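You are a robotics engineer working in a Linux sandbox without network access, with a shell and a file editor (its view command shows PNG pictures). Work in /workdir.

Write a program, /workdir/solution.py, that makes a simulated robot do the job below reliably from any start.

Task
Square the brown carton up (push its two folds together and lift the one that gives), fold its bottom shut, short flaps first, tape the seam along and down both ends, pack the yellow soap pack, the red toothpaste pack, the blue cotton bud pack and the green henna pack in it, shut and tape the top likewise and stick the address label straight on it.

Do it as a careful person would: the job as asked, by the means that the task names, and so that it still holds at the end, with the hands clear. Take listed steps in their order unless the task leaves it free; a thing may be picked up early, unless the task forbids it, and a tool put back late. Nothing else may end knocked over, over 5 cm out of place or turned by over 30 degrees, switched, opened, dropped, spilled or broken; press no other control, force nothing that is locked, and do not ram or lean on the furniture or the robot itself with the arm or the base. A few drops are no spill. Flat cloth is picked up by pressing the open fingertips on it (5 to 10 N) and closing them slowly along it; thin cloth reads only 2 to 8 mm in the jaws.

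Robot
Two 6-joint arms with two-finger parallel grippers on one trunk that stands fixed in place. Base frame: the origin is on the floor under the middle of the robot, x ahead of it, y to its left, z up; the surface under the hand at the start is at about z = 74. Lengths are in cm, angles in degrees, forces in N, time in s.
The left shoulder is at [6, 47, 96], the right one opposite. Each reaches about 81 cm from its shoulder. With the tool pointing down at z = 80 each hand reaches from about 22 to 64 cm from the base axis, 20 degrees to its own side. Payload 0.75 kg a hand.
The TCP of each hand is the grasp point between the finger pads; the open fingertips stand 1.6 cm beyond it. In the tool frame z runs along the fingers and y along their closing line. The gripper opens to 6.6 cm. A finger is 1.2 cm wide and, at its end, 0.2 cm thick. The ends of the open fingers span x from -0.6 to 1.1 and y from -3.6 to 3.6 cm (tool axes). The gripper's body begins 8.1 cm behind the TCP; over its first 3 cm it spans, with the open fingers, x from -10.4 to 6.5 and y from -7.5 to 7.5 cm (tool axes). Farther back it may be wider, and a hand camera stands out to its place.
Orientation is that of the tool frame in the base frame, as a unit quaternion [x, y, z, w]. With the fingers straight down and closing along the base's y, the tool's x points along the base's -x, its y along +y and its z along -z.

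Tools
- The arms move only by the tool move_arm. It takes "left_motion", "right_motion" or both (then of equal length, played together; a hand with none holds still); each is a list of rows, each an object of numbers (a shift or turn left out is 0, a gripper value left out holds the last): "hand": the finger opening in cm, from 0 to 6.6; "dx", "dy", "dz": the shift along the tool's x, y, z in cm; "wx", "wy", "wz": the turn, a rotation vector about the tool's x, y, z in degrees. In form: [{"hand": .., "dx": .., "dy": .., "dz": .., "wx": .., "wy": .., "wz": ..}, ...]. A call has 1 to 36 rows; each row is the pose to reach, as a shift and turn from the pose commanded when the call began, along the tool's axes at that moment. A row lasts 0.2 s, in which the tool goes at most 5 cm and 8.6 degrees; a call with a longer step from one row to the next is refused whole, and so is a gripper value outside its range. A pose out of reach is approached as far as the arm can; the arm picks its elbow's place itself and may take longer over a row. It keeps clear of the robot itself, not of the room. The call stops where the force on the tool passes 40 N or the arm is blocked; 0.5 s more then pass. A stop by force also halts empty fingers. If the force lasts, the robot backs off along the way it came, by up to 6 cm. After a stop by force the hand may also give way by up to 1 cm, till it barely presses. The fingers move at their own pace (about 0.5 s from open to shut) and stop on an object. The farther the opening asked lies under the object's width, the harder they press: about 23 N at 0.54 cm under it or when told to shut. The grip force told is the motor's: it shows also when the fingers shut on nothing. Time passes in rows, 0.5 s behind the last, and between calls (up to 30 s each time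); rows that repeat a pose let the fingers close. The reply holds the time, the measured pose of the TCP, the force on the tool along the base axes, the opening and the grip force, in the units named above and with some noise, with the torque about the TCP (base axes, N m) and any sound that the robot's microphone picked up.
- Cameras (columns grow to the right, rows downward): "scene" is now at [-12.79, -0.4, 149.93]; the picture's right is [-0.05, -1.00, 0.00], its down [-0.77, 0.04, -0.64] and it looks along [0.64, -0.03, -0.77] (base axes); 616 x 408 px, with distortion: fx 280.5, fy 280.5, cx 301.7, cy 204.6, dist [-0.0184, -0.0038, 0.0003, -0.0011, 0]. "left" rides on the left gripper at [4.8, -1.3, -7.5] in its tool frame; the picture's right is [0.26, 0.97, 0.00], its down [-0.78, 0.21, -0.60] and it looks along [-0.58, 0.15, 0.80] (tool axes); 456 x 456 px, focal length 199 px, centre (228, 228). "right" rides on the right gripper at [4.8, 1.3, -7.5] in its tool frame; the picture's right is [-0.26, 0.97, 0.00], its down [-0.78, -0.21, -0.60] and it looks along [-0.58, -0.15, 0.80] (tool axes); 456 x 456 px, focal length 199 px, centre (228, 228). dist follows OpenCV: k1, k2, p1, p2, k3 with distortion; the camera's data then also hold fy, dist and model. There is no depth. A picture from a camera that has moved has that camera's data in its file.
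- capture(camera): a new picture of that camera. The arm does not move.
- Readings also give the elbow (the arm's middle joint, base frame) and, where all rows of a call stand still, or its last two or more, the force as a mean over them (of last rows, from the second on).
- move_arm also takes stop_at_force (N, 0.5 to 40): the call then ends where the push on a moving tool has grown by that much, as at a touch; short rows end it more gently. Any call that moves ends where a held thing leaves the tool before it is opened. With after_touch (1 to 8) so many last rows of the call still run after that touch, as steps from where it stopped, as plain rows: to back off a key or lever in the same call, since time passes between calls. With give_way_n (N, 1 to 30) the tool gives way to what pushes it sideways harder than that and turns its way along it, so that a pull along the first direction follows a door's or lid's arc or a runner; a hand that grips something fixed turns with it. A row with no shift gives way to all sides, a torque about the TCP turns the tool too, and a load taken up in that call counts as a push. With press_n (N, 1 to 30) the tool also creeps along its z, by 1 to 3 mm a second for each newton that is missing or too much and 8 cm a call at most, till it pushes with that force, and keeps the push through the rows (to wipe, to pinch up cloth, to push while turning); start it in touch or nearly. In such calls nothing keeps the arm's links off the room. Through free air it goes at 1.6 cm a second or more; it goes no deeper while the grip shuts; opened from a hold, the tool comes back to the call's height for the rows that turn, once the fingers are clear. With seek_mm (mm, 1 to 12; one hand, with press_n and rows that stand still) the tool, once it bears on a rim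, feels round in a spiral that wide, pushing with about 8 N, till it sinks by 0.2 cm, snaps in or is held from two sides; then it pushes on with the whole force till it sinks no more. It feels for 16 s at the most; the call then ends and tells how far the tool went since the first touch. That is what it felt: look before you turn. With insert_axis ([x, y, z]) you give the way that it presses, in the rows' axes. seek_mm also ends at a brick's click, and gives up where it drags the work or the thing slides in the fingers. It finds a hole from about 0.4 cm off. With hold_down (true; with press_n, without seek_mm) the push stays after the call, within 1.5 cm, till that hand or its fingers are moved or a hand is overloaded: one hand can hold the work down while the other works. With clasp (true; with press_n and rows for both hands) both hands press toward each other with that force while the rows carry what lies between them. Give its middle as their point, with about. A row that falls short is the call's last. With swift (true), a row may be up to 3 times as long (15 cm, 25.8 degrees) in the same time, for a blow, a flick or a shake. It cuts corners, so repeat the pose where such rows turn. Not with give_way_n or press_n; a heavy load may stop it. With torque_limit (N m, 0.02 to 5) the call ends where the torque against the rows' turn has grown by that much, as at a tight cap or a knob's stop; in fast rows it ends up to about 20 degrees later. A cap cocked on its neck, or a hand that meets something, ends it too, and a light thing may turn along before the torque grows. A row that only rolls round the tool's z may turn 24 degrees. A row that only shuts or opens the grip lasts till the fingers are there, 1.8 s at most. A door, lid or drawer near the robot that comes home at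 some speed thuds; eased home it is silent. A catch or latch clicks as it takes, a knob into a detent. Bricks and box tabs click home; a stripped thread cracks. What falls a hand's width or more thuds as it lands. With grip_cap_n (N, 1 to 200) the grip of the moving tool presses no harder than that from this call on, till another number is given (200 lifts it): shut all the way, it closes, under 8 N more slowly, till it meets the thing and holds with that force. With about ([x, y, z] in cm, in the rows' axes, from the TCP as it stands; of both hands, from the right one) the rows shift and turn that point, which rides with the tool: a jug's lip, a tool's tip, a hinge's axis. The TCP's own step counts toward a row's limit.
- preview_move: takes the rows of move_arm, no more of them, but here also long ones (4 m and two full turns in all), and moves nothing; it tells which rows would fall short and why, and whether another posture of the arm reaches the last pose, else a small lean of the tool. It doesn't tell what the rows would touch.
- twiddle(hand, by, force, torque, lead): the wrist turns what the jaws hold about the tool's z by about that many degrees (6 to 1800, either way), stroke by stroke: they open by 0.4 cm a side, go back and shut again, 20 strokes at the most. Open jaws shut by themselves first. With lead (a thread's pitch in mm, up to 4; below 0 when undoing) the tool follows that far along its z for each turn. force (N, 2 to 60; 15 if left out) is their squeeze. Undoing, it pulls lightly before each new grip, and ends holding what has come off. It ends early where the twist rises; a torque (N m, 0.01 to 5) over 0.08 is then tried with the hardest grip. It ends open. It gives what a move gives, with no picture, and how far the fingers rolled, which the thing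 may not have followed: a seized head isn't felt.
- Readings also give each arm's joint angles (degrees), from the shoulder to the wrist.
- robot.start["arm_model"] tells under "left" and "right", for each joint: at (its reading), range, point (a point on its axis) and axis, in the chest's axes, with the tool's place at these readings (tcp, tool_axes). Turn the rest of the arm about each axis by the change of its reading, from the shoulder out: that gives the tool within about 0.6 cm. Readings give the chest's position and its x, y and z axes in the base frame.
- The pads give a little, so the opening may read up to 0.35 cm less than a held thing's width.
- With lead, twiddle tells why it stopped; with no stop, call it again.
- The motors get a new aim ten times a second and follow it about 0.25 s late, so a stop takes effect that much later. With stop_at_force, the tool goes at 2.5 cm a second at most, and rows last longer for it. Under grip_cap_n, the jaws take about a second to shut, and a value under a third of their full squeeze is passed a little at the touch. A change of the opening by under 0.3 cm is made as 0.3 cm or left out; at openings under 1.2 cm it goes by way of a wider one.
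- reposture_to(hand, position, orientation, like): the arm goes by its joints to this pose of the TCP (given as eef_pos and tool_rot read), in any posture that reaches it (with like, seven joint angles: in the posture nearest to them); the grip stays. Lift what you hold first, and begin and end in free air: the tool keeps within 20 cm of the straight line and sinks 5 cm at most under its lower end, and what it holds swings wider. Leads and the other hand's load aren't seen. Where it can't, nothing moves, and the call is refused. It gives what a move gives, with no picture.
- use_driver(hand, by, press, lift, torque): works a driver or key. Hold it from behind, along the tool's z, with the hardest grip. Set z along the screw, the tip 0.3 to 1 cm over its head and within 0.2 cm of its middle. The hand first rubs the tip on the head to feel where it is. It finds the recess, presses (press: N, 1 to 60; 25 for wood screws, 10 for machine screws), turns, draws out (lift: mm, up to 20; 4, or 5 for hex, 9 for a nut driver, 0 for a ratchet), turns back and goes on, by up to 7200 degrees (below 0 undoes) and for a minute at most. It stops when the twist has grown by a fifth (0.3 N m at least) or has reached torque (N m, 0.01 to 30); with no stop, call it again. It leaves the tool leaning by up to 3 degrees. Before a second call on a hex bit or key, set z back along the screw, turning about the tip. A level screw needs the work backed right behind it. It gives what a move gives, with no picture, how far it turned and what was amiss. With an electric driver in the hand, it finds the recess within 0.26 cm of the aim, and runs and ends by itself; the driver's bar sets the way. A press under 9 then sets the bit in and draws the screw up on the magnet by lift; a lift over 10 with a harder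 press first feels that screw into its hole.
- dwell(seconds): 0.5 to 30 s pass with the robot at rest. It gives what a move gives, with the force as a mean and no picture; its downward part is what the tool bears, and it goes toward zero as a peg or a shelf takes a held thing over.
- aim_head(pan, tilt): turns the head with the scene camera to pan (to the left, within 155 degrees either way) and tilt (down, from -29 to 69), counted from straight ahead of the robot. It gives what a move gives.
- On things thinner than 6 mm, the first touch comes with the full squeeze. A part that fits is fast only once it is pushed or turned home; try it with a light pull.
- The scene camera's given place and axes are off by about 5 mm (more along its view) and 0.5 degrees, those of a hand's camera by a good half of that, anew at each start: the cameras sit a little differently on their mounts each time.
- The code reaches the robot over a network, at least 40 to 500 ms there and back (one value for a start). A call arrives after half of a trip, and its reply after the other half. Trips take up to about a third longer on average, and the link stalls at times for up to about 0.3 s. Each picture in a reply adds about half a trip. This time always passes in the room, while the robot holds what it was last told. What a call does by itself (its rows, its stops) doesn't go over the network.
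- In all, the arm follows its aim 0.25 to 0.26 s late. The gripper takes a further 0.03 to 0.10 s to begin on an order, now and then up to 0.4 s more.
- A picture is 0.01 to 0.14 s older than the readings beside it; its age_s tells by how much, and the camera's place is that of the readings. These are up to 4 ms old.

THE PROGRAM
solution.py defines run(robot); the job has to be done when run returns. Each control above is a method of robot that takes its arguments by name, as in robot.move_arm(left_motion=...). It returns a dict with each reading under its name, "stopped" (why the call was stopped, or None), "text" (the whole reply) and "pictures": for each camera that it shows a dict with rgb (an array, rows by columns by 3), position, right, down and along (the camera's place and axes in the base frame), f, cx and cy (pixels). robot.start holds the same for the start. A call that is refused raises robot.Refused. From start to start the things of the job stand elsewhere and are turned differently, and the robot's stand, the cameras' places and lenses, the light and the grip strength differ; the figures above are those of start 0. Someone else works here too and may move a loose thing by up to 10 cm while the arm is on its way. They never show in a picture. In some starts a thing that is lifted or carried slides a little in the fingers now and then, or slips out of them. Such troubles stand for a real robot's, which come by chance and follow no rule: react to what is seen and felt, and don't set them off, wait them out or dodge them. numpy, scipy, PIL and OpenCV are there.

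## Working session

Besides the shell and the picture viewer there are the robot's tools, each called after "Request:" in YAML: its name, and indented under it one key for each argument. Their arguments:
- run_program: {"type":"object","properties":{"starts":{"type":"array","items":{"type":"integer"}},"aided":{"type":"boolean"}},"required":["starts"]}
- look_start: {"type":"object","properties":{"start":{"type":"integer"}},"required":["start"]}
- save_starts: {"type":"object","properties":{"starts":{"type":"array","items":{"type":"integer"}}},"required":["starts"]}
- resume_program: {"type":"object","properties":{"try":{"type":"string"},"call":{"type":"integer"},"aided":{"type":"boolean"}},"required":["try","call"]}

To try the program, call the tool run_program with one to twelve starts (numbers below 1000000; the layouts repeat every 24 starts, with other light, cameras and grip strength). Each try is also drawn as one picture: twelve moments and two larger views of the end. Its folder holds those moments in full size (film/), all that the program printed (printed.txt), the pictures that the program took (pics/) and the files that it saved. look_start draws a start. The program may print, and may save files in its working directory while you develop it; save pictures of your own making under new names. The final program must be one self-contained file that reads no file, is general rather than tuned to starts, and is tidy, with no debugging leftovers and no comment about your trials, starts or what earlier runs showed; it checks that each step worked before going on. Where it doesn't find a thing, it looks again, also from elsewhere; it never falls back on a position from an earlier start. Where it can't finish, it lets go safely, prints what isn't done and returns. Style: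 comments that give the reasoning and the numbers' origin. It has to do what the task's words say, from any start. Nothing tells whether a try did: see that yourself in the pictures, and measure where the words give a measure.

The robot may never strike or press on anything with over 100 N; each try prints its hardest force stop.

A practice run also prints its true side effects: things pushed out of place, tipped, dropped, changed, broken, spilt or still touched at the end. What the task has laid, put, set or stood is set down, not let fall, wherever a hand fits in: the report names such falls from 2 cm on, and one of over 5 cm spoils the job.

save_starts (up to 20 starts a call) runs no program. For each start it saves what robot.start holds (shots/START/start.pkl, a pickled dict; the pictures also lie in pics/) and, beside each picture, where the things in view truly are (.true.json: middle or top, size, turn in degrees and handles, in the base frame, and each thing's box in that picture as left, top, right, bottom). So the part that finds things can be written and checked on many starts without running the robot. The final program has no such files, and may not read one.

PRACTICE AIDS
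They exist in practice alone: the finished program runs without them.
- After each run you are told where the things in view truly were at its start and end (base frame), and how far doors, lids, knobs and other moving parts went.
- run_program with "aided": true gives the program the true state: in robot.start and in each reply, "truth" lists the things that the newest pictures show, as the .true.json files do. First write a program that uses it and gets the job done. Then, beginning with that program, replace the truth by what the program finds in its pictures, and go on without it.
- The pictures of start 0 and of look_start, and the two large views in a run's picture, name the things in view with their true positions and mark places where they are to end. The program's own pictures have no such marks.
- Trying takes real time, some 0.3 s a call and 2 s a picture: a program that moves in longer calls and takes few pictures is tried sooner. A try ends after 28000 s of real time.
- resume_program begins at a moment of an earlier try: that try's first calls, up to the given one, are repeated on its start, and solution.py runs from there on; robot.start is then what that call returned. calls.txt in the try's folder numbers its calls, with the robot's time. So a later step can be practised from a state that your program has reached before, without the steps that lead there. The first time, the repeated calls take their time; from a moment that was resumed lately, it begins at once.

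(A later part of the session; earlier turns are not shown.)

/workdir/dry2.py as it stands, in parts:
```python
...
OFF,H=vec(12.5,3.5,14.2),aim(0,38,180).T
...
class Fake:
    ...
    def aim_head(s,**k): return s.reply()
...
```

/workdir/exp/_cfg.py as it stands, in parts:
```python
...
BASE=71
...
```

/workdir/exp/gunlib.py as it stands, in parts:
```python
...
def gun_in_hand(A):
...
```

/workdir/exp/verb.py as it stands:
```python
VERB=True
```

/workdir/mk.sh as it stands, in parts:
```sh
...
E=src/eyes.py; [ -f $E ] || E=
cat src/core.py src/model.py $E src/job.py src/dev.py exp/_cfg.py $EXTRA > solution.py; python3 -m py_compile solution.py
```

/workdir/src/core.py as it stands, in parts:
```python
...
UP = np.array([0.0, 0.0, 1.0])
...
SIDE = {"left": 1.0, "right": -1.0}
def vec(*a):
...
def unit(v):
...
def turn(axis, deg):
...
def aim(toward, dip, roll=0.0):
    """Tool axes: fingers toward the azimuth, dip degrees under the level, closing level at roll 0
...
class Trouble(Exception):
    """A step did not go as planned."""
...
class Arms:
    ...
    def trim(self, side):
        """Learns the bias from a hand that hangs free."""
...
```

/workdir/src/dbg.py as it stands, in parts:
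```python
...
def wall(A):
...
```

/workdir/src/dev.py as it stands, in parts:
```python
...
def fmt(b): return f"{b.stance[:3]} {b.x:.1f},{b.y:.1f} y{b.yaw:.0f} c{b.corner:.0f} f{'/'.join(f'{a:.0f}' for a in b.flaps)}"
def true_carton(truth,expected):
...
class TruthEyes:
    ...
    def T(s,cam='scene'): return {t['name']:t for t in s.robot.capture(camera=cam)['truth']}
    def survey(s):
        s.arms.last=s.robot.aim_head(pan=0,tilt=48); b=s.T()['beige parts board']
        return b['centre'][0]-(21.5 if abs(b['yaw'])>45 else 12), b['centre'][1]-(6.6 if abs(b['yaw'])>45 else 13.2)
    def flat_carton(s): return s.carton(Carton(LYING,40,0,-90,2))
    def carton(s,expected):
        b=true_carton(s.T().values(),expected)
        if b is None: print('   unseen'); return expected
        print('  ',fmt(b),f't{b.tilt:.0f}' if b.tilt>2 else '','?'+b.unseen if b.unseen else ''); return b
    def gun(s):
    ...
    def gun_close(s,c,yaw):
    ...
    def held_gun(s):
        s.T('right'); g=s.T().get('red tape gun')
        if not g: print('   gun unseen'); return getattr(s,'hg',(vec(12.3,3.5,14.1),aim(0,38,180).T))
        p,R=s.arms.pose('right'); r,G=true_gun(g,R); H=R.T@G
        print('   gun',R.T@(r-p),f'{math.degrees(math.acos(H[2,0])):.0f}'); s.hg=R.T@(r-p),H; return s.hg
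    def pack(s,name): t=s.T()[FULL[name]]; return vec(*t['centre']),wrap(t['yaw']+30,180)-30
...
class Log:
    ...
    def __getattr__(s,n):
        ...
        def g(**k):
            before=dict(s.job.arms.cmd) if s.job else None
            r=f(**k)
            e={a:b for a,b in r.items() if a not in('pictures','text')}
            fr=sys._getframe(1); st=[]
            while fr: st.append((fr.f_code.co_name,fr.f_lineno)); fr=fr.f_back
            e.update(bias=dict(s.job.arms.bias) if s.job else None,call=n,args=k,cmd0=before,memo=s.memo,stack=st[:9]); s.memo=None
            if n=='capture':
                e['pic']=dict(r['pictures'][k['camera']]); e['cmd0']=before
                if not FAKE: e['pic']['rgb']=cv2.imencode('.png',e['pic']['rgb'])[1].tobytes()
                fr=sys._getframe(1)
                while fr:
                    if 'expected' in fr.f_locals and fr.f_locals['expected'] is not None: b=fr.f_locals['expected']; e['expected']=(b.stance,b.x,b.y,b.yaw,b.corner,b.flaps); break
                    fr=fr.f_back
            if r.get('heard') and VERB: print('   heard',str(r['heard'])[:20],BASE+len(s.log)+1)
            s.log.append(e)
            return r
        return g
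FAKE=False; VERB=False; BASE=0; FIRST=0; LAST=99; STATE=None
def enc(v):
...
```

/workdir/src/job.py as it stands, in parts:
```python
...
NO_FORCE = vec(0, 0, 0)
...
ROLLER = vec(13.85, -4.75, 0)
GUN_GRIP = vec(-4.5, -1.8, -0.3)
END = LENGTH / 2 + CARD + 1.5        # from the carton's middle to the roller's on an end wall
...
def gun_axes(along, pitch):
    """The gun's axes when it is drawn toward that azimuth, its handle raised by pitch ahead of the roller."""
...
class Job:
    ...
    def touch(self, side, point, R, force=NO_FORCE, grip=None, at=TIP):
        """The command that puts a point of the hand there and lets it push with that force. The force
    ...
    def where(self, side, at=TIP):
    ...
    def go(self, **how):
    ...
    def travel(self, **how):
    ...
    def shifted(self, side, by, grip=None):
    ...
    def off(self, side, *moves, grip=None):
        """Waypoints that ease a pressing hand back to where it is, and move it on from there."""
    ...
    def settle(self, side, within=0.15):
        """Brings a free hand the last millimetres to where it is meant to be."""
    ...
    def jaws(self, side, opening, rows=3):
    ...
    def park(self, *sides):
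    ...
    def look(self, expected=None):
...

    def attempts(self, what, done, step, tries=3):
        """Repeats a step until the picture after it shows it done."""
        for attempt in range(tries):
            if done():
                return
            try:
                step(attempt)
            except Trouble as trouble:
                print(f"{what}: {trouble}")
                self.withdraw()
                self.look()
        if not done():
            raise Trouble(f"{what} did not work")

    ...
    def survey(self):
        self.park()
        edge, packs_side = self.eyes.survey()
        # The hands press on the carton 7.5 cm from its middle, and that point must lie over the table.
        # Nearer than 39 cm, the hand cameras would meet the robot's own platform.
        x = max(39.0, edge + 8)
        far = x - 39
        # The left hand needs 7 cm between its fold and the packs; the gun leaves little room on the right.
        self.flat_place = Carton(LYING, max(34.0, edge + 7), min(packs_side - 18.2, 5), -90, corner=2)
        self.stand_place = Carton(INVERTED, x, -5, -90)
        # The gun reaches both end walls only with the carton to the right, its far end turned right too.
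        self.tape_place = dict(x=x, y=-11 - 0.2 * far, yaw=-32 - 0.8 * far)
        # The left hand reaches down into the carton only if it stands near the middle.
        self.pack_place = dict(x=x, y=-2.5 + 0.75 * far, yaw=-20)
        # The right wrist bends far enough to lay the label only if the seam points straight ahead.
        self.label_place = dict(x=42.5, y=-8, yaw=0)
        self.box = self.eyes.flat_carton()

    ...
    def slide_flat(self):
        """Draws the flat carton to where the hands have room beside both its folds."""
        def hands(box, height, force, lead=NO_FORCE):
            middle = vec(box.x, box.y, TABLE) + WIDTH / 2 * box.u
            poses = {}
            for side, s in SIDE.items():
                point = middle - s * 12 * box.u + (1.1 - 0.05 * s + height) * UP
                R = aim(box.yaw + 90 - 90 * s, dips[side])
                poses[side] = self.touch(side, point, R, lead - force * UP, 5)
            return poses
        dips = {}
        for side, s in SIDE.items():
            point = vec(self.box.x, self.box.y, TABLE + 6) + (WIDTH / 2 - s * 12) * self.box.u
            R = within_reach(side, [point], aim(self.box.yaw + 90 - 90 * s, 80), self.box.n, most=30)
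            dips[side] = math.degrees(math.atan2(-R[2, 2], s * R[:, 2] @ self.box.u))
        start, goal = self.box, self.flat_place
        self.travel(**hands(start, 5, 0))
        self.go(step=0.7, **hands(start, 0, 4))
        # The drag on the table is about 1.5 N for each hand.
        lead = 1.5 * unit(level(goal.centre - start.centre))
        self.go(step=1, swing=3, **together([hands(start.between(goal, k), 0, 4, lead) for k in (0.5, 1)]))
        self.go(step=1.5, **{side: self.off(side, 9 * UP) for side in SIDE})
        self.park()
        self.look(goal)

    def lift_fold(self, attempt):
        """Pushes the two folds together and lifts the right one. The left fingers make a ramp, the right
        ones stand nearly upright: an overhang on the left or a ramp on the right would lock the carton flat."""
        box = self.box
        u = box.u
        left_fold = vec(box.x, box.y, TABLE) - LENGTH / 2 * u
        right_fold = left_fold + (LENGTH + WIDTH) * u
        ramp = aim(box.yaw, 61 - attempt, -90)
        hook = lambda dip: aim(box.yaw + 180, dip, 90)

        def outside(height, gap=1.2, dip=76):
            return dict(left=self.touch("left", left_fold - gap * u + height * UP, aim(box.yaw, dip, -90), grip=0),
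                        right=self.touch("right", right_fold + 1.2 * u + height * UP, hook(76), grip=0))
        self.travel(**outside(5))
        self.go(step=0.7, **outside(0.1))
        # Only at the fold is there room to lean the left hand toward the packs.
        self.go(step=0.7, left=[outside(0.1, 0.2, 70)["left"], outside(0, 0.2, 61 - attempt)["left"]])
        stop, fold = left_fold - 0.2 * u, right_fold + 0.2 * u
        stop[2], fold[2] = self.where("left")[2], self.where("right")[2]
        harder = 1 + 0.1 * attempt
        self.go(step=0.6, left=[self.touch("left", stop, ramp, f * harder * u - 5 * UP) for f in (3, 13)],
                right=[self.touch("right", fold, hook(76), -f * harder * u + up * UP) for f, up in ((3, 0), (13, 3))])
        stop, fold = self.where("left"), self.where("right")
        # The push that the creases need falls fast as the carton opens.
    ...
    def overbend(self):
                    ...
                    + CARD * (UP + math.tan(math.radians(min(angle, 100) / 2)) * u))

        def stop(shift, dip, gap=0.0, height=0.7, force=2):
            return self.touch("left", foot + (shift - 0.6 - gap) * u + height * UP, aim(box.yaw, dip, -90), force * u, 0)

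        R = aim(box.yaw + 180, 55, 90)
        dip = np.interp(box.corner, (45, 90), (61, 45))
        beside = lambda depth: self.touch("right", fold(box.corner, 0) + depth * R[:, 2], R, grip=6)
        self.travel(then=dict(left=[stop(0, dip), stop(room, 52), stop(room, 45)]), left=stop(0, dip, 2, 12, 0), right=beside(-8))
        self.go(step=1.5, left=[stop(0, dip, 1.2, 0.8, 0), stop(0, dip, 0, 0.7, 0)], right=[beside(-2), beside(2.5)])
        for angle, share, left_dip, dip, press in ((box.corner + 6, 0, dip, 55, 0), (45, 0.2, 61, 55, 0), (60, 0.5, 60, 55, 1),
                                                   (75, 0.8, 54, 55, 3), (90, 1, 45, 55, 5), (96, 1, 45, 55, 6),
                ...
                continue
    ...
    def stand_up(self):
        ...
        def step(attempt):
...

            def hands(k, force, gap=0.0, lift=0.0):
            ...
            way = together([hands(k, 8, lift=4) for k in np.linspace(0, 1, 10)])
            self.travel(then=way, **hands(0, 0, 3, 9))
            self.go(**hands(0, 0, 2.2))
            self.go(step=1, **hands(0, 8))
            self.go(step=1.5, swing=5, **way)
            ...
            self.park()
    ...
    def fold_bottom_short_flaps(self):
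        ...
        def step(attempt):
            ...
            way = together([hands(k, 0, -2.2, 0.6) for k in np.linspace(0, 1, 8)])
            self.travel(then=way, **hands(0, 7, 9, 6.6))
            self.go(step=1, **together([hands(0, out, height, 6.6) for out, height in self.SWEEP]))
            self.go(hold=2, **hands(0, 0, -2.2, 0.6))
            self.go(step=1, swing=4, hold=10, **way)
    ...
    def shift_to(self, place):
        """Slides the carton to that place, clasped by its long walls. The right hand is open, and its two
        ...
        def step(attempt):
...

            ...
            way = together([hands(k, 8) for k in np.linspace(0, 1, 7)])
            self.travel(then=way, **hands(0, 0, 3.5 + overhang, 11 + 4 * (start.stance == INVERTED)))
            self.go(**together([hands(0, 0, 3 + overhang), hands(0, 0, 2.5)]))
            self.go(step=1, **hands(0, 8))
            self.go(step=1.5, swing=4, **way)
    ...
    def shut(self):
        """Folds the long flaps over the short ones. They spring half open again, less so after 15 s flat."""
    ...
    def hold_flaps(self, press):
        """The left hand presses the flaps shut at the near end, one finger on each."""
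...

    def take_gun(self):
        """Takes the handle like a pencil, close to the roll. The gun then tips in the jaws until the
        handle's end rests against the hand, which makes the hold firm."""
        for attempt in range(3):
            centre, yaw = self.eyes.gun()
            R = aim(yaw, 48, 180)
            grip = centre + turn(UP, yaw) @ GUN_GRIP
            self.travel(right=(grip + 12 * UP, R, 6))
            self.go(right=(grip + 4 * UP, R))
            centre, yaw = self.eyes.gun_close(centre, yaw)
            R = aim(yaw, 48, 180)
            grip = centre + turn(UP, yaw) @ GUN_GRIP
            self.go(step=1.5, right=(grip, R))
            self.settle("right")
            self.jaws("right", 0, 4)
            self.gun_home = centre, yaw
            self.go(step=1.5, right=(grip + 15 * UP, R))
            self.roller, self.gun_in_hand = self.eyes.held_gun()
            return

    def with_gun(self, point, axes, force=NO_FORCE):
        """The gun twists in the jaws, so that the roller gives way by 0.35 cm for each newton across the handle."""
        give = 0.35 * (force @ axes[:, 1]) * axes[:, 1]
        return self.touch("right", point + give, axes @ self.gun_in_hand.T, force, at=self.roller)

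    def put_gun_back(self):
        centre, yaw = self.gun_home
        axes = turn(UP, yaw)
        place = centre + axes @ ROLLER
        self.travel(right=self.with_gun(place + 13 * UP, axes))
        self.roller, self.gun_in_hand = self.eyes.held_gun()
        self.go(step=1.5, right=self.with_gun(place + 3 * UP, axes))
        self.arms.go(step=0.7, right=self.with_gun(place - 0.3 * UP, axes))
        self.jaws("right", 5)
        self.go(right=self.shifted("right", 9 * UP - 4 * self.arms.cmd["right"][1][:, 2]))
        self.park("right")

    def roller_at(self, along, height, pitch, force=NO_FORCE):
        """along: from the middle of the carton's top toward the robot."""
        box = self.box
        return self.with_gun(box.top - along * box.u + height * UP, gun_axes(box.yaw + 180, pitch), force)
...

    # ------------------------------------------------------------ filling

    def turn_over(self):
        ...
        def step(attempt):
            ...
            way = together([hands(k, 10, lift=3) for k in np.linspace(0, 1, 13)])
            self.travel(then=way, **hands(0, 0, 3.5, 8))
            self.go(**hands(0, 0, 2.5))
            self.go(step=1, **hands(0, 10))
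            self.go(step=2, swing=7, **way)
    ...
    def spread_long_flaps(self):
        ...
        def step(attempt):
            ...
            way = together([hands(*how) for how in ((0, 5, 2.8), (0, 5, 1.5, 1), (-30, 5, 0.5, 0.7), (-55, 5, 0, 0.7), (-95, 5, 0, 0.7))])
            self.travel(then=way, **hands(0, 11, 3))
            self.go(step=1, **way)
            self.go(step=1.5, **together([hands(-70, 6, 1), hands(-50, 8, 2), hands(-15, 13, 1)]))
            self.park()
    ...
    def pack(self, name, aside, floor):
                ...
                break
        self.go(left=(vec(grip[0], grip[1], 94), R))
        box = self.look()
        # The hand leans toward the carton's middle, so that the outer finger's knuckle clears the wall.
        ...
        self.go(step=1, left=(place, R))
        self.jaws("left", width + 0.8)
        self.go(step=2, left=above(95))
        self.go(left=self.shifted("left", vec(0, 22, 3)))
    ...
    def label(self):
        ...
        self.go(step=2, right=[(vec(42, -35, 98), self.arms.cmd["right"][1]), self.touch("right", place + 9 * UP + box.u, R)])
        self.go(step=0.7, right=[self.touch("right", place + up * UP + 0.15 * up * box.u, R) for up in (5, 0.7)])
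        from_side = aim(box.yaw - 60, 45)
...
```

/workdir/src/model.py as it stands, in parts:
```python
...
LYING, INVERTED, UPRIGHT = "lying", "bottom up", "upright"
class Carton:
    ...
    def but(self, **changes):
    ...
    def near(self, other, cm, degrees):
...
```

View /workdir/v/t.png

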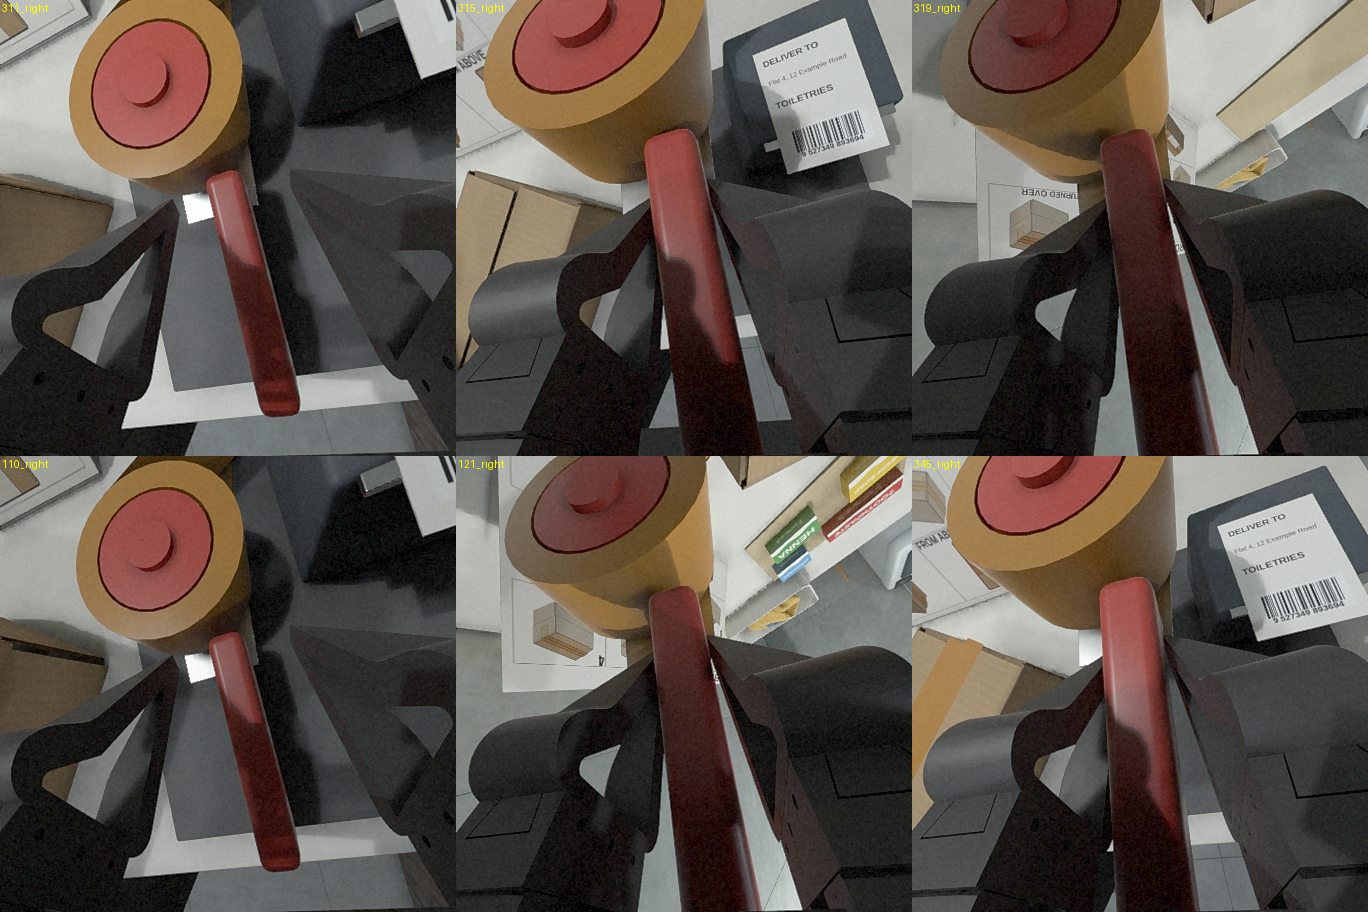

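View /workdir/v/t2.png

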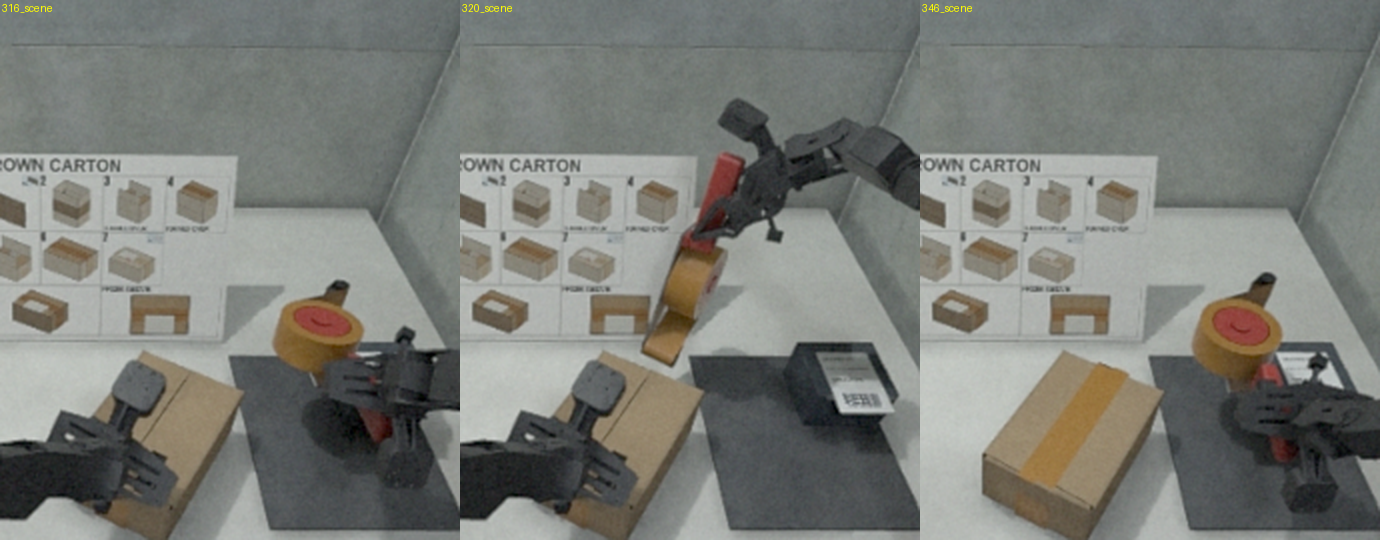

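```bash
cd /workdir
python3 - <<'E'
import re
s=open('src/job.py').read()

s=s.replace('''    def attempts(self, what,''','''    def confirm(self):
        """Someone may have moved the carton while the hands were on their way."""
        if not self.eyes.still_there(self.box):
            raise Trouble("the carton has been moved")

    def attempts(self, what,''')

s=s.replace('''        self.park()
        edge, packs_side = self.eyes.survey()
''','''        self.arms.last = self.robot.aim_head(pan=0, tilt=48)
        self.park()
        self.eyes.learn_room()
        for x, y, z in ((35, 15, 85), (50, 6, 90)):
            self.travel(**{side: self.touch(side, vec(x, s * y - 5, z), aim(-65 * s, 25, 90 * s), grip=0) for side, s in SIDE.items()})
            self.eyes.sight_fingertips()
        self.park()
        edge, packs_side = self.eyes.survey()
''')
# look again before contact
s=s.replace('''        self.travel(**hands(start, 5, 0))
''','''        self.travel(**hands(start, 5, 0))
        self.confirm()
''')
s=s.replace('''        self.travel(**outside(5))
''','''        self.travel(**outside(5))
        self.confirm()
''')
s=s.replace('''left=stop(0, dip, 2, 12, 0), right=beside(-8))
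''','''left=stop(0, dip, 2, 12, 0), right=beside(-8))
        self.confirm()
''')
s=s.replace('''            self.travel(then=way, **hands(0, 0, 3, 9))
''','''            self.travel(then=way, **hands(0, 0, 3, 9))
            self.confirm()
''')
s=s.replace('''            self.travel(then=way, **hands(0, 7, 9, 6.6))
''','''            self.travel(then=way, **hands(0, 7, 9, 6.6))
            self.confirm()
''')
s=s.replace('''11 + 4 * (start.stance == INVERTED)))
''','''11 + 4 * (start.stance == INVERTED)))
            self.confirm()
''')
s=s.replace('''            self.travel(then=way, **hands(0, 0, 3.5, 8))
''','''            self.travel(then=way, **hands(0, 0, 3.5, 8))
            self.confirm()
''')
s=s.replace('''            self.travel(then=way, **hands(0, 11, 3))
''','''            self.travel(then=way, **hands(0, 11, 3))
            self.confirm()
''')

a=s.index('    def take_gun(self):'); b=s.index('    # ------------------------------------------------------------ filling')
s=s[:a]+'''    def take_gun(self):
        """Takes the handle like a pencil, close to the roll. The gun then tips in the jaws until the
        handle's end rests against the hand, which makes the hold firm."""
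        for attempt in range(3):
            centre, yaw = self.eyes.gun()
            R = aim(yaw, 48, 180)
            grip = centre + turn(UP, yaw) @ GUN_GRIP
            self.travel(right=(grip + 12 * UP, R, 6))
            self.go(right=(grip + 4 * UP, R))
            centre, yaw = self.eyes.gun_close(centre, yaw)
            R = aim(yaw, 48, 180)
            grip = centre + turn(UP, yaw) @ GUN_GRIP
            self.go(step=1.5, right=(grip, R))
            self.settle("right")
            self.jaws("right", 0, 4)
            self.gun_home = centre, yaw
            self.arms.loaded = True
            self.go(step=1.5, right=(grip + 15 * UP, R))
            self.roller, self.gun_in_hand = self.eyes.held_gun()
            return

    def twist(self, force):
        """The gun twists about the hand's axis, so that the roller gives way by 0.37 cm for each newton."""
        way = unit(np.cross(UP, self.roller))
        return -0.37 * (force @ way) * way

    def with_gun(self, point, axes, force=NO_FORCE):
        R = axes @ self.gun_in_hand.T
        return self.touch("right", point, R, force, at=self.roller + self.twist(R.T @ force))

    def put_gun_back(self):
        centre, yaw = self.gun_home
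        axes = turn(UP, yaw)
        place = centre + axes @ ROLLER
        self.travel(right=self.with_gun(place + 13 * UP, axes))
        self.roller, self.gun_in_hand = self.eyes.held_gun()
        self.go(step=1.5, right=self.with_gun(place + 3 * UP, axes))
        self.arms.go(step=0.7, right=self.with_gun(place - 0.3 * UP, axes))
        self.arms.loaded = False
        self.jaws("right", 5)
        self.go(right=self.shifted("right", 9 * UP - 4 * self.arms.cmd["right"][1][:, 2]))
        self.park("right")

    def roller_at(self, along, height, pitch, force=NO_FORCE):
        """along: from the middle of the carton's top toward the robot."""
        box = self.box
        return self.with_gun(box.top - along * box.u + height * UP + self.aside * box.n, gun_axes(box.yaw + 180, pitch), force)

    def follow_gun(self, force):
        """The gun may pivot in the jaws, which takes the roller off the seam."""
        roller, _ = self.eyes.held_gun()
        across = self.gun_in_hand[:, 2]
        self.roller = self.roller + ((roller - self.roller - self.twist(self.arms.cmd["right"][1].T @ force)) @ across) * across

    def tape_far_wall(self):
        """The gun leans over the roller, so that the plate behind it clears the rim. The tape takes only
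        in line with the seam, and is then heard unrolling."""
        u, roller = self.box.u, self.roller_at
        self.go(step=1.5, right=[roller(-15.5, 2, 94), roller(-15.5, 0, 100)])
        self.roller, self.gun_in_hand = self.eyes.held_gun()
        self.arms.trim("right")
        push = 5
        for self.aside in (0, 1.4, -1.4, 0):
            self.go(step=1.5, right=roller(-14.8, -5.8, 111))
            self.arms.heard = ""
            # The roller must not sink while it is pressed on, for the tape parts where its way turns round.
            self.go(step=0.7, hold=6, right=roller(-END, -4, 111, -push * u))
            self.go(step=0.5, right=roller(-END, 0.5, 109, -push * u))
            # Where the wall really is: the arm and the gun share the give like two springs in a row.
            lead = END - (self.arms.cmd["right"][0] + self.arms.cmd["right"][1] @ self.roller - self.box.top) @ u
            gone = END - (self.where("right", self.roller) - self.box.top) @ u
            slid = np.clip(gone - 0.31 * push * (lead - gone) / (lead - 0.31 * push), -2, 2)
            self.box = self.box.but(x=self.box.x - slid * u[0], y=self.box.y - slid * u[1])
            if "rip" in self.arms.heard:
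                return
            self.go(step=1, right=roller(-14.8, -0.5, 109))
        raise Trouble("the tape does not stick to the far wall")

    def tape_near_wall(self):
        u, roller, first = self.box.u, self.roller_at, self.aside
        self.go(step=0.5, right=[roller(11.5, 1.5, 31, -3 * UP - u), roller(13.6, 2.2, 28)])
        self.roller, self.gun_in_hand = self.eyes.held_gun()
        for self.aside in (first, first + 1.4, first - 1.4):
            self.go(step=0.7, right=roller(13.6, 0.3, 26))
            self.arms.heard = ""
            self.go(step=0.5, right=[roller(END, -0.7, 25, 6 * u), roller(END, -5.3, 25, 6 * u)])
            if "rip" in self.arms.heard:
                return
            self.go(step=0.7, right=roller(13.8, -4, 25))
        raise Trouble("the tape does not stick to the near wall")

    def lay_strip(self, press):
        """One strip: up the far wall, along the seam and down the near wall. The left hand holds the flaps
        shut at the near end and, once the tape has passed the middle, from the side. Its fingers slip on
        card, so the carton stays put only by its friction on the table: 0.35 of the hand's press."""
        u, n, roller = self.box.u, self.box.n, self.roller_at
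        side_hold = lambda aside, lift, force: self.touch("left", self.box.top + 3 * u + aside * n + (0.5 + lift) * UP,
                                                          aim(self.box.yaw - 46, 40), -force * UP, 0)
        self.aside, down = 0.0, -5 * UP - u
        way = [roller(-13, -5, 111), roller(0, 1, 80), roller(11, 1, 35), roller(13, -4, 25)]
        self.travel(then=dict(right=way), right=roller(-15.5, 6, 86))
        self.tape_far_wall()
        self.go(step=0.7, right=[roller(-END, 1.5, 106, -2 * u), roller(-12.4, 3, 102), roller(-10.3, 2.7, 96)])
        self.go(step=0.7, right=[roller(-9.5, 1.4, 92, -5 * UP), roller(1.5, 1.4, 80, down)])
        self.go(step=2, left=self.off("left", 2.5 * UP, 3 * UP - 3 * u + 12 * n))
        self.travel(left=side_hold(9, 3, 0))
        self.go(step=1, left=[side_hold(5.2, 1.5, 0), side_hold(5.2, 0, press - 6)])
        self.follow_gun(down)
        self.go(step=0.8, right=[roller(6, 1.4, 60, down), roller(10, 1.5, 36, down)])
        self.go(step=1, left=[side_hold(5.2, 1, 0), side_hold(1.5, 1, 0), side_hold(1.5, 0, press)])
        self.follow_gun(down)
        self.tape_near_wall()
        # The tape parts at the blade once the gun has drawn some 8 cm of it free.
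        self.arms.go(step=1, right=[roller(14, -4, 40), roller(17, -3, 58)])

    def tape(self):
        def step(attempt):
            self.shift_to(self.tape_place)
            self.shut()
            # Bottom up, the carton stands on two flaps, which sway from about 20 N on.
            press = 17 if self.box.stance == INVERTED else 22
            self.hold_flaps(press)
            self.take_gun()
            u, n, roller = self.box.u, self.box.n, self.roller_at
            self.lay_strip(press)
            self.arms.go(step=2, right=roller(17, 8, 60))
            self.go(step=2, left=self.off("left", 3 * UP, 7 * UP + 8 * n))
            self.park("left")
            self.travel(right=self.with_gun(self.box.top + 12 * UP - 12 * n - 4 * u, gun_axes(self.box.yaw + 180, 65)))
            self.put_gun_back()
            self.look(self.box.but(flaps=(90, 90, 90, 90)))
        self.attempts("taping", lambda: min(self.box.flaps[2:]) > 80, step, tries=1)

'''+s[b:]
s=s.replace('''        self.go(left=(vec(grip[0], grip[1], 94), R))
''','''        self.arms.loaded = True
        self.go(left=(vec(grip[0], grip[1], 94), R))
''').replace('''        self.jaws("left", width + 0.8)
''','''        self.arms.loaded = False
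        self.jaws("left", width + 0.8)
''')
s=s.replace('''        self.settle("right")
        self.go(step=1, right=self.shifted("right", 4 * along))
''','''        self.settle("right")
        self.eyes.label_close()
        self.go(step=1, right=self.shifted("right", 4 * along))
''').replace('''        box = self.box
        R = aim(box.yaw, 14, 90)
''','''        self.eyes.label_close()
        box = self.box
        R = aim(box.yaw, 14, 90)
''').replace('''        self.go(step=0.7, right=[self.touch("right", place + up''','''        self.eyes.label_close()
        self.go(step=0.7, right=[self.touch("right", place + up''')
open('src/job.py','w').write(s)

d=open('src/dev.py').read()
d=d.replace('''        s.arms.last=s.robot.aim_head(pan=0,tilt=48); b=s.T()''','''        b=s.T()''')
d=d.replace('''    def flat_carton(s)''','''    def learn_room(s): s.T()
    def sight_fingertips(s): s.T()
    def label_close(s): s.T(); s.T('right')
    def still_there(s,expected):
        b=true_carton(s.T().values(),expected); return b is None or b.near(expected,1.5,5)
    def flat_carton(s)''')
d=d.replace("""        print('   gun',R.T@(r-p),f'{math.degrees(math.acos(H[2,0])):.0f}'); s.hg""","""        s.hg""")
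d=d.replace("if r.get('heard') and VERB: print('   heard',str(r['heard'])[:20],BASE+len(s.log)+1)","if r.get('heard') and VERB: print(f\"{BASE+len(s.log)+1}:\"+''.join(w.strip()[0] for w in str(r['heard']).split(',')),end=' ')")
d=d.replace("print('  ',fmt(b),f't{b.tilt:.0f}' if b.tilt>2 else '','?'+b.unseen if b.unseen else ''); return b","\n        if not QUIET or b.tilt>2: print('  ',fmt(b),f't{b.tilt:.0f}' if b.tilt>2 else '')\n        return b").replace("FAKE=False;","QUIET=False; FAKE=False;")
d=d.replace("        \n        if not QUIET","        if not QUIET")
open('src/dev.py','w').write(d)
E
cat exp/verb.py; cat dry2.py; EXTRA=exp/verb.py ./mk.sh truth; python3 dry2.py 2 | tail -30
```

```text
VERB=True
#!/usr/bin/env python3
"""dry2.py START [first last] : whole job on a kinematic stand-in; reports reach, joint margins, near misses"""
import sys,pickle,glob,json,numpy as np,math,linecache
from scipy.spatial.transform import Rotation as Rot
from dry import hand_points
G={}; exec(compile(open('/workdir/solution.py').read(),'solution.py','exec'),G); G['FAKE']=True
globals().update({k:G[k] for k in 'vec Carton LYING INVERTED UPRIGHT turn UP aim ROLLER arm_postures JOINT_LO JOINT_HI angle_between FULL PACKS wrap heading'.split()})
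S=int(sys.argv[1]); T={}
for f in glob.glob(f'/workdir/shots/{S}/pics/*.true.json'):
    d=json.load(open(f)); d=d if isinstance(d,list) else d.get('things',d)
    for t in d: T[t['name']]=t
lab=T['address label']; gy=lab['yaw']+90
GUN=(vec(*lab['centre'])+turn(UP,gy)@vec(-3.2,13.8,-4.6),gy)
OFF,H=vec(12.5,3.5,14.2),aim(0,38,180).T
GP=np.array([(3.6+5.3*G['cos'](a),1+5.3*G['sin'](a),z) for a in range(0,360,20) for z in (-2.9,2.9)]+[(x,y,z) for x in (-15,-11,-7) for y in (-2.9,-.7) for z in (-1.5,1.5)]+[(x,y,z) for x in (4,7,10,13) for y in (-4.6,-3,-0.7) for z in (-2.9,2.9)])
class DryEyes:
    def __init__(s,arms): s.arms=arms
    def survey(s):
        b=T.get('beige parts board',dict(centre=[48.8,25.8],yaw=90)); e=b['centre'][0]-(21.5 if abs(b['yaw'])>45 else 12)
        F.boxes['leaflet']=(vec(e+49,3,88),(3,20,15),turn([0,1,0],17)); return e,b['centre'][1]-(6.6 if abs(b['yaw'])>45 else 13.2)
    def flat_carton(s):
        t=T.get('brown carton',dict(centre=[45,4],yaw=-90)); return s.carton(Carton(LYING,*t['centre'][:2],t['yaw'],2))
    def carton(s,b): F.box=b; return b
    def gun(s): return GUN
    def gun_close(s,c,y): return c,y
    def held_gun(s): F.carry=OFF+(GP-ROLLER)@H.T; return OFF,H
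    def pack(s,n): t=T[FULL[n]]; F.width=PACKS[n][1]; F.boxes.pop(n[:4],0); return vec(*t['centre']),wrap(t['yaw']+30,180)-30
    def pack_close(s,n,c,y): return c,y
    def label(s): return vec(*lab['centre']),gy
    def __getattr__(s,n):
        if n=='KEEP' or n.startswith('__'): raise AttributeError
        return lambda *a,**k: True
class Fake:
    class Refused(Exception): pass
    def __init__(s):
        s.start=pickle.load(open(f'/workdir/shots/{S}/start.pkl','rb')); s.t=0; s.box=None; s.carry=None; s.width=0
        s.cmd={k:(vec(*s.start[k+'_eef_pos']),Rot.from_quat(s.start[k+'_tool_rot']).as_matrix()) for k in('left','right')}
        s.q={k:np.delete(np.array(s.start[k+'_joint angles']),2) for k in s.cmd}; s.g={k:6.6 for k in s.cmd}
        I=np.eye(3); R=turn(UP,gy)
        s.boxes=dict(table=(vec(0,0,64),(200,200,10),I),platform=(vec(0,0,73),(17,60,10),I),roll=(GUN[0]+R@vec(3.6,1,0),(5,5,2.9),R),handle=(GUN[0]+R@vec(-9,-1.8,0),(6.5,1.2,1.5),R),feeder=(vec(*lab['centre'])+R@vec(3,0,-4),(5.5,5,4),R))
        for n,f in FULL.items(): t=T[f]; s.boxes[n[:4]]=(vec(*t['centre']),np.array(t['size'])/2,turn(UP,t['yaw']))
    def reply(s):
        r=dict(stopped=None,t=s.t)
        for k,(p,R) in s.cmd.items():
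            r[k+'_eef_pos']=list(p); r[k+'_tool_rot']=list(Rot.from_matrix(R).as_quat()); r[k+'_joint angles']=list(np.insert(s.q[k],2,0)); r[k+'_opening']=max(s.g[k],s.width if k=='left' else 0)
        r['heard']='rip snap'
        return r
    def dwell(s,seconds): return s.reply()
    def aim_head(s,**k): return s.reply()
    def reposture_to(s,hand,position,orientation,like):
        q=np.delete(np.array(like),2); print(f'      repost {hand} dq={np.round(q-s.q[hand])} {s.at()[0]}')
        s.cmd[hand]=(np.array(position),Rot.from_quat(orientation).as_matrix()); s.q[hand]=q; s.t+=3; return s.reply()
    def at(s):
        fr=sys._getframe(2); st=[]
        while fr: st.append((fr.f_code.co_name,fr.f_lineno)); fr=fr.f_back
        free=any(n=='travel' for n,_ in st); n,l=next((n,l) for n,l in st if n not in('g','play','go','travel','repost','park','settle','move_arm','reposture_to'))
        return f"{n}:{l-OFFSET}{'T' if free else ''}",free
    def move_arm(s,**kw):
        out=[]; clouds={}; where,free=s.at()
        n=max(len(v) for k,v in kw.items() if k.endswith('_motion')); s.t+=0.2*n+1
        boxes=dict(s.boxes); pan=s.box.panels() if s.box else []
        for k in s.cmd:
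            rows=kw.get(k+'_motion'); p0,R0=s.cmd[k]
            HP=lambda: np.r_[hand_points(s.g[k]),s.carry if k=='right' and s.carry is not None else np.zeros((0,3))]
            if not rows: clouds[k]=[p0+HP()@R0.T]*n; continue
            spare=99; marg=999; pitch=999; jump=0; low={}; clouds[k]=[]; pp,RR=p0,R0
            for r in rows:
                p=p0+R0@np.array([r.get(a,0) for a in('dx','dy','dz')]); R=R0@Rot.from_rotvec([r.get(a,0) for a in('wx','wy','wz')],degrees=True).as_matrix()
                if np.linalg.norm(p-pp)>5 or angle_between(R,RR)>8.6: out.append('STEP TOO LONG')
                pp,RR=p,R; s.g[k]=r.get('hand',s.g[k])
                if k=='right' and s.g[k]>4: s.carry=None
                both,sp=arm_postures(k,p,R); q=min(both,key=lambda q:np.abs(q-s.q[k]).sum())
                spare=min(spare,sp); m=np.minimum(q-JOINT_LO,JOINT_HI-q)
                if m.min()<marg: marg=m.min(); mj=m.argmin()+1
                pitch=min(pitch,abs(q[4])); jump=max(jump,np.abs(q-s.q[k]).max()); s.q[k]=q
                P=p+HP()@R.T; clouds[k].append(P); Q=P if free else P[16:]
                for nm,(c,h,M) in boxes.items():
                    if nm in('roll','handle') and s.carry is not None: continue
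                    d=np.abs((Q-c)@M)-h; d=np.where((d<0).all(1),d.max(1),np.linalg.norm(np.maximum(d,0),axis=1)).min(); low[nm]=min(low.get(nm,99),d)
                if free:
                    for o,a,b,t in pan:
                        X=Q-o; e=X-np.clip(X@a/(a@a),0,1)[:,None]*a-np.clip(X@b/(b@b),0,1)[:,None]*b; low['CARTON']=min(low.get('CARTON',99),np.linalg.norm(e,axis=1).min())
            s.cmd[k]=(p,R)
            lim=2.5 if free else 0.8
            fl=[f'sp{spare:.1f}']*int(spare<2)+[f'm{marg:.0f}(j{mj})']*int(marg<7)+[f'pit{pitch:.0f}']*int(pitch<10)+[f'jmp{jump:.0f}']*int(jump>20)+[f'{a}={b:.1f}' for a,b in low.items() if b<lim]
            if fl: out.append(k[0]+' '+' '.join(fl))
        hh=min(np.linalg.norm(a[::2,None]-b[None,::2],axis=2).min() for a,b in zip(*clouds.values()))
        if hh<4: out.append(f'HANDS {hh:.1f}')
        if out: print(f"   {where} "+' | '.join(out))
        return s.reply()
OFFSET=next(i for i,l in enumerate(open('/workdir/solution.py')) if '- the job' in l)-2
F=Fake(); G['Eyes']=DryEyes; G['STATE']=None; G['FIRST']=0; G['LAST']=99; G['run'](F); print('time',F.t)
157:r 158:r 159:r 160:r 161:r 162:r 163:r 164:r 165:r 166:r 167:r 168:r 169:r 170:r 171:r 172:r 173:r 174:r 175:r 176:r 177:r 178:r 179:r 180:r    pack:637 l sp1.9
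181:r 182:r 183:r 184:r 185:r    pack:643 l sp1.6
186:r 187:r 188:r 189:r 190:r 191:r 192:r 193:r 194:r 195:r 196:r 197:r 198:r 199:r 200:r 201:r 202:r 203:r 204:r #7 shutting and taping th @204 t=551
205:r       repost right dq=[  7.   5.   9. -21. -30.  10.] step:344T
206:r 207:r 208:r 209:r 210:r 211:r 212:r 213:r       repost right dq=[ -6.   1. -14.  21.  32. -12.] step:351T
214:r 215:r    fold_top_short_flaps:390T r CARTON=2.5
216:r 217:r 218:r 219:r 220:r 221:r       repost right dq=[ -7. -15.  28. -24. -37.  20.] fold_long_flaps:376T
222:r 223:r 224:r 225:r 226:r 227:r    fold_long_flaps:376T l CARTON=2.2
228:r       repost left dq=[-15.   7.  -9. -19. -35.   1.] fold_long_flaps:376T
229:r 230:r 231:r 232:r 233:r    step:411 HANDS 2.7
234:r 235:r 236:r       repost left dq=[ -9. -14.  12.  32.  30. -24.] step:413T
237:r       repost right dq=[-10.  -2.  -9.  33.  30. -25.] step:413T
238:r 239:r 240:r 241:r 242:r 243:r 244:r 245:r    jaws:91 r handle=-1.2
246:r    take_gun:443 r handle=-0.4
247:r 248:r 249:r 250:r 251:r 252:r 253:r    lay_strip:529 HANDS 2.1
254:r    lay_strip:530 HANDS 2.2
255:r 256:r       repost left dq=[-11.   9. -21. -37. -35.  10.] lay_strip:531T
257:r 258:r    lay_strip:532 HANDS 3.6
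259:r 260:r 261:r 262:r 263:r 264:r 265:r 266:r 267:r 268:r       repost left dq=[-12. -15.   8.  35.  24. -29.] step:553T
269:r 270:r 271:r 272:r 273:r    put_gun_back:463 r table=-0.0
274:r    jaws:91 r table=-0.0 handle=0.4
275:r    put_gun_back:466 r handle=0.6
276:r 277:r 278:r #8 moving it for the labe @278 t=785
279:r       repost right dq=[ 15.   1.  11. -35. -29.  30.] step:344T
280:r    step:346 r jmp21
281:r 282:r 283:r 284:r 285:r 286:r       repost left dq=[-2. -1.  0. -4.  2.  5.] step:351T
287:r       repost right dq=[ -4.  -8.   2.  31.  30. -18.] step:351T
288:r 289:r 290:r #9 sticking the label on @290 t=820
      repost right dq=[  -7.   16.   49.   -6. -110.   90.] label:664
291:r 292:r 293:r 294:r 295:r 296:r 297:r 298:r 299:r 300:r 301:r 302:r 303:r 304:r 305:r 306:r 307:r 308:r 309:r time 877.6
```

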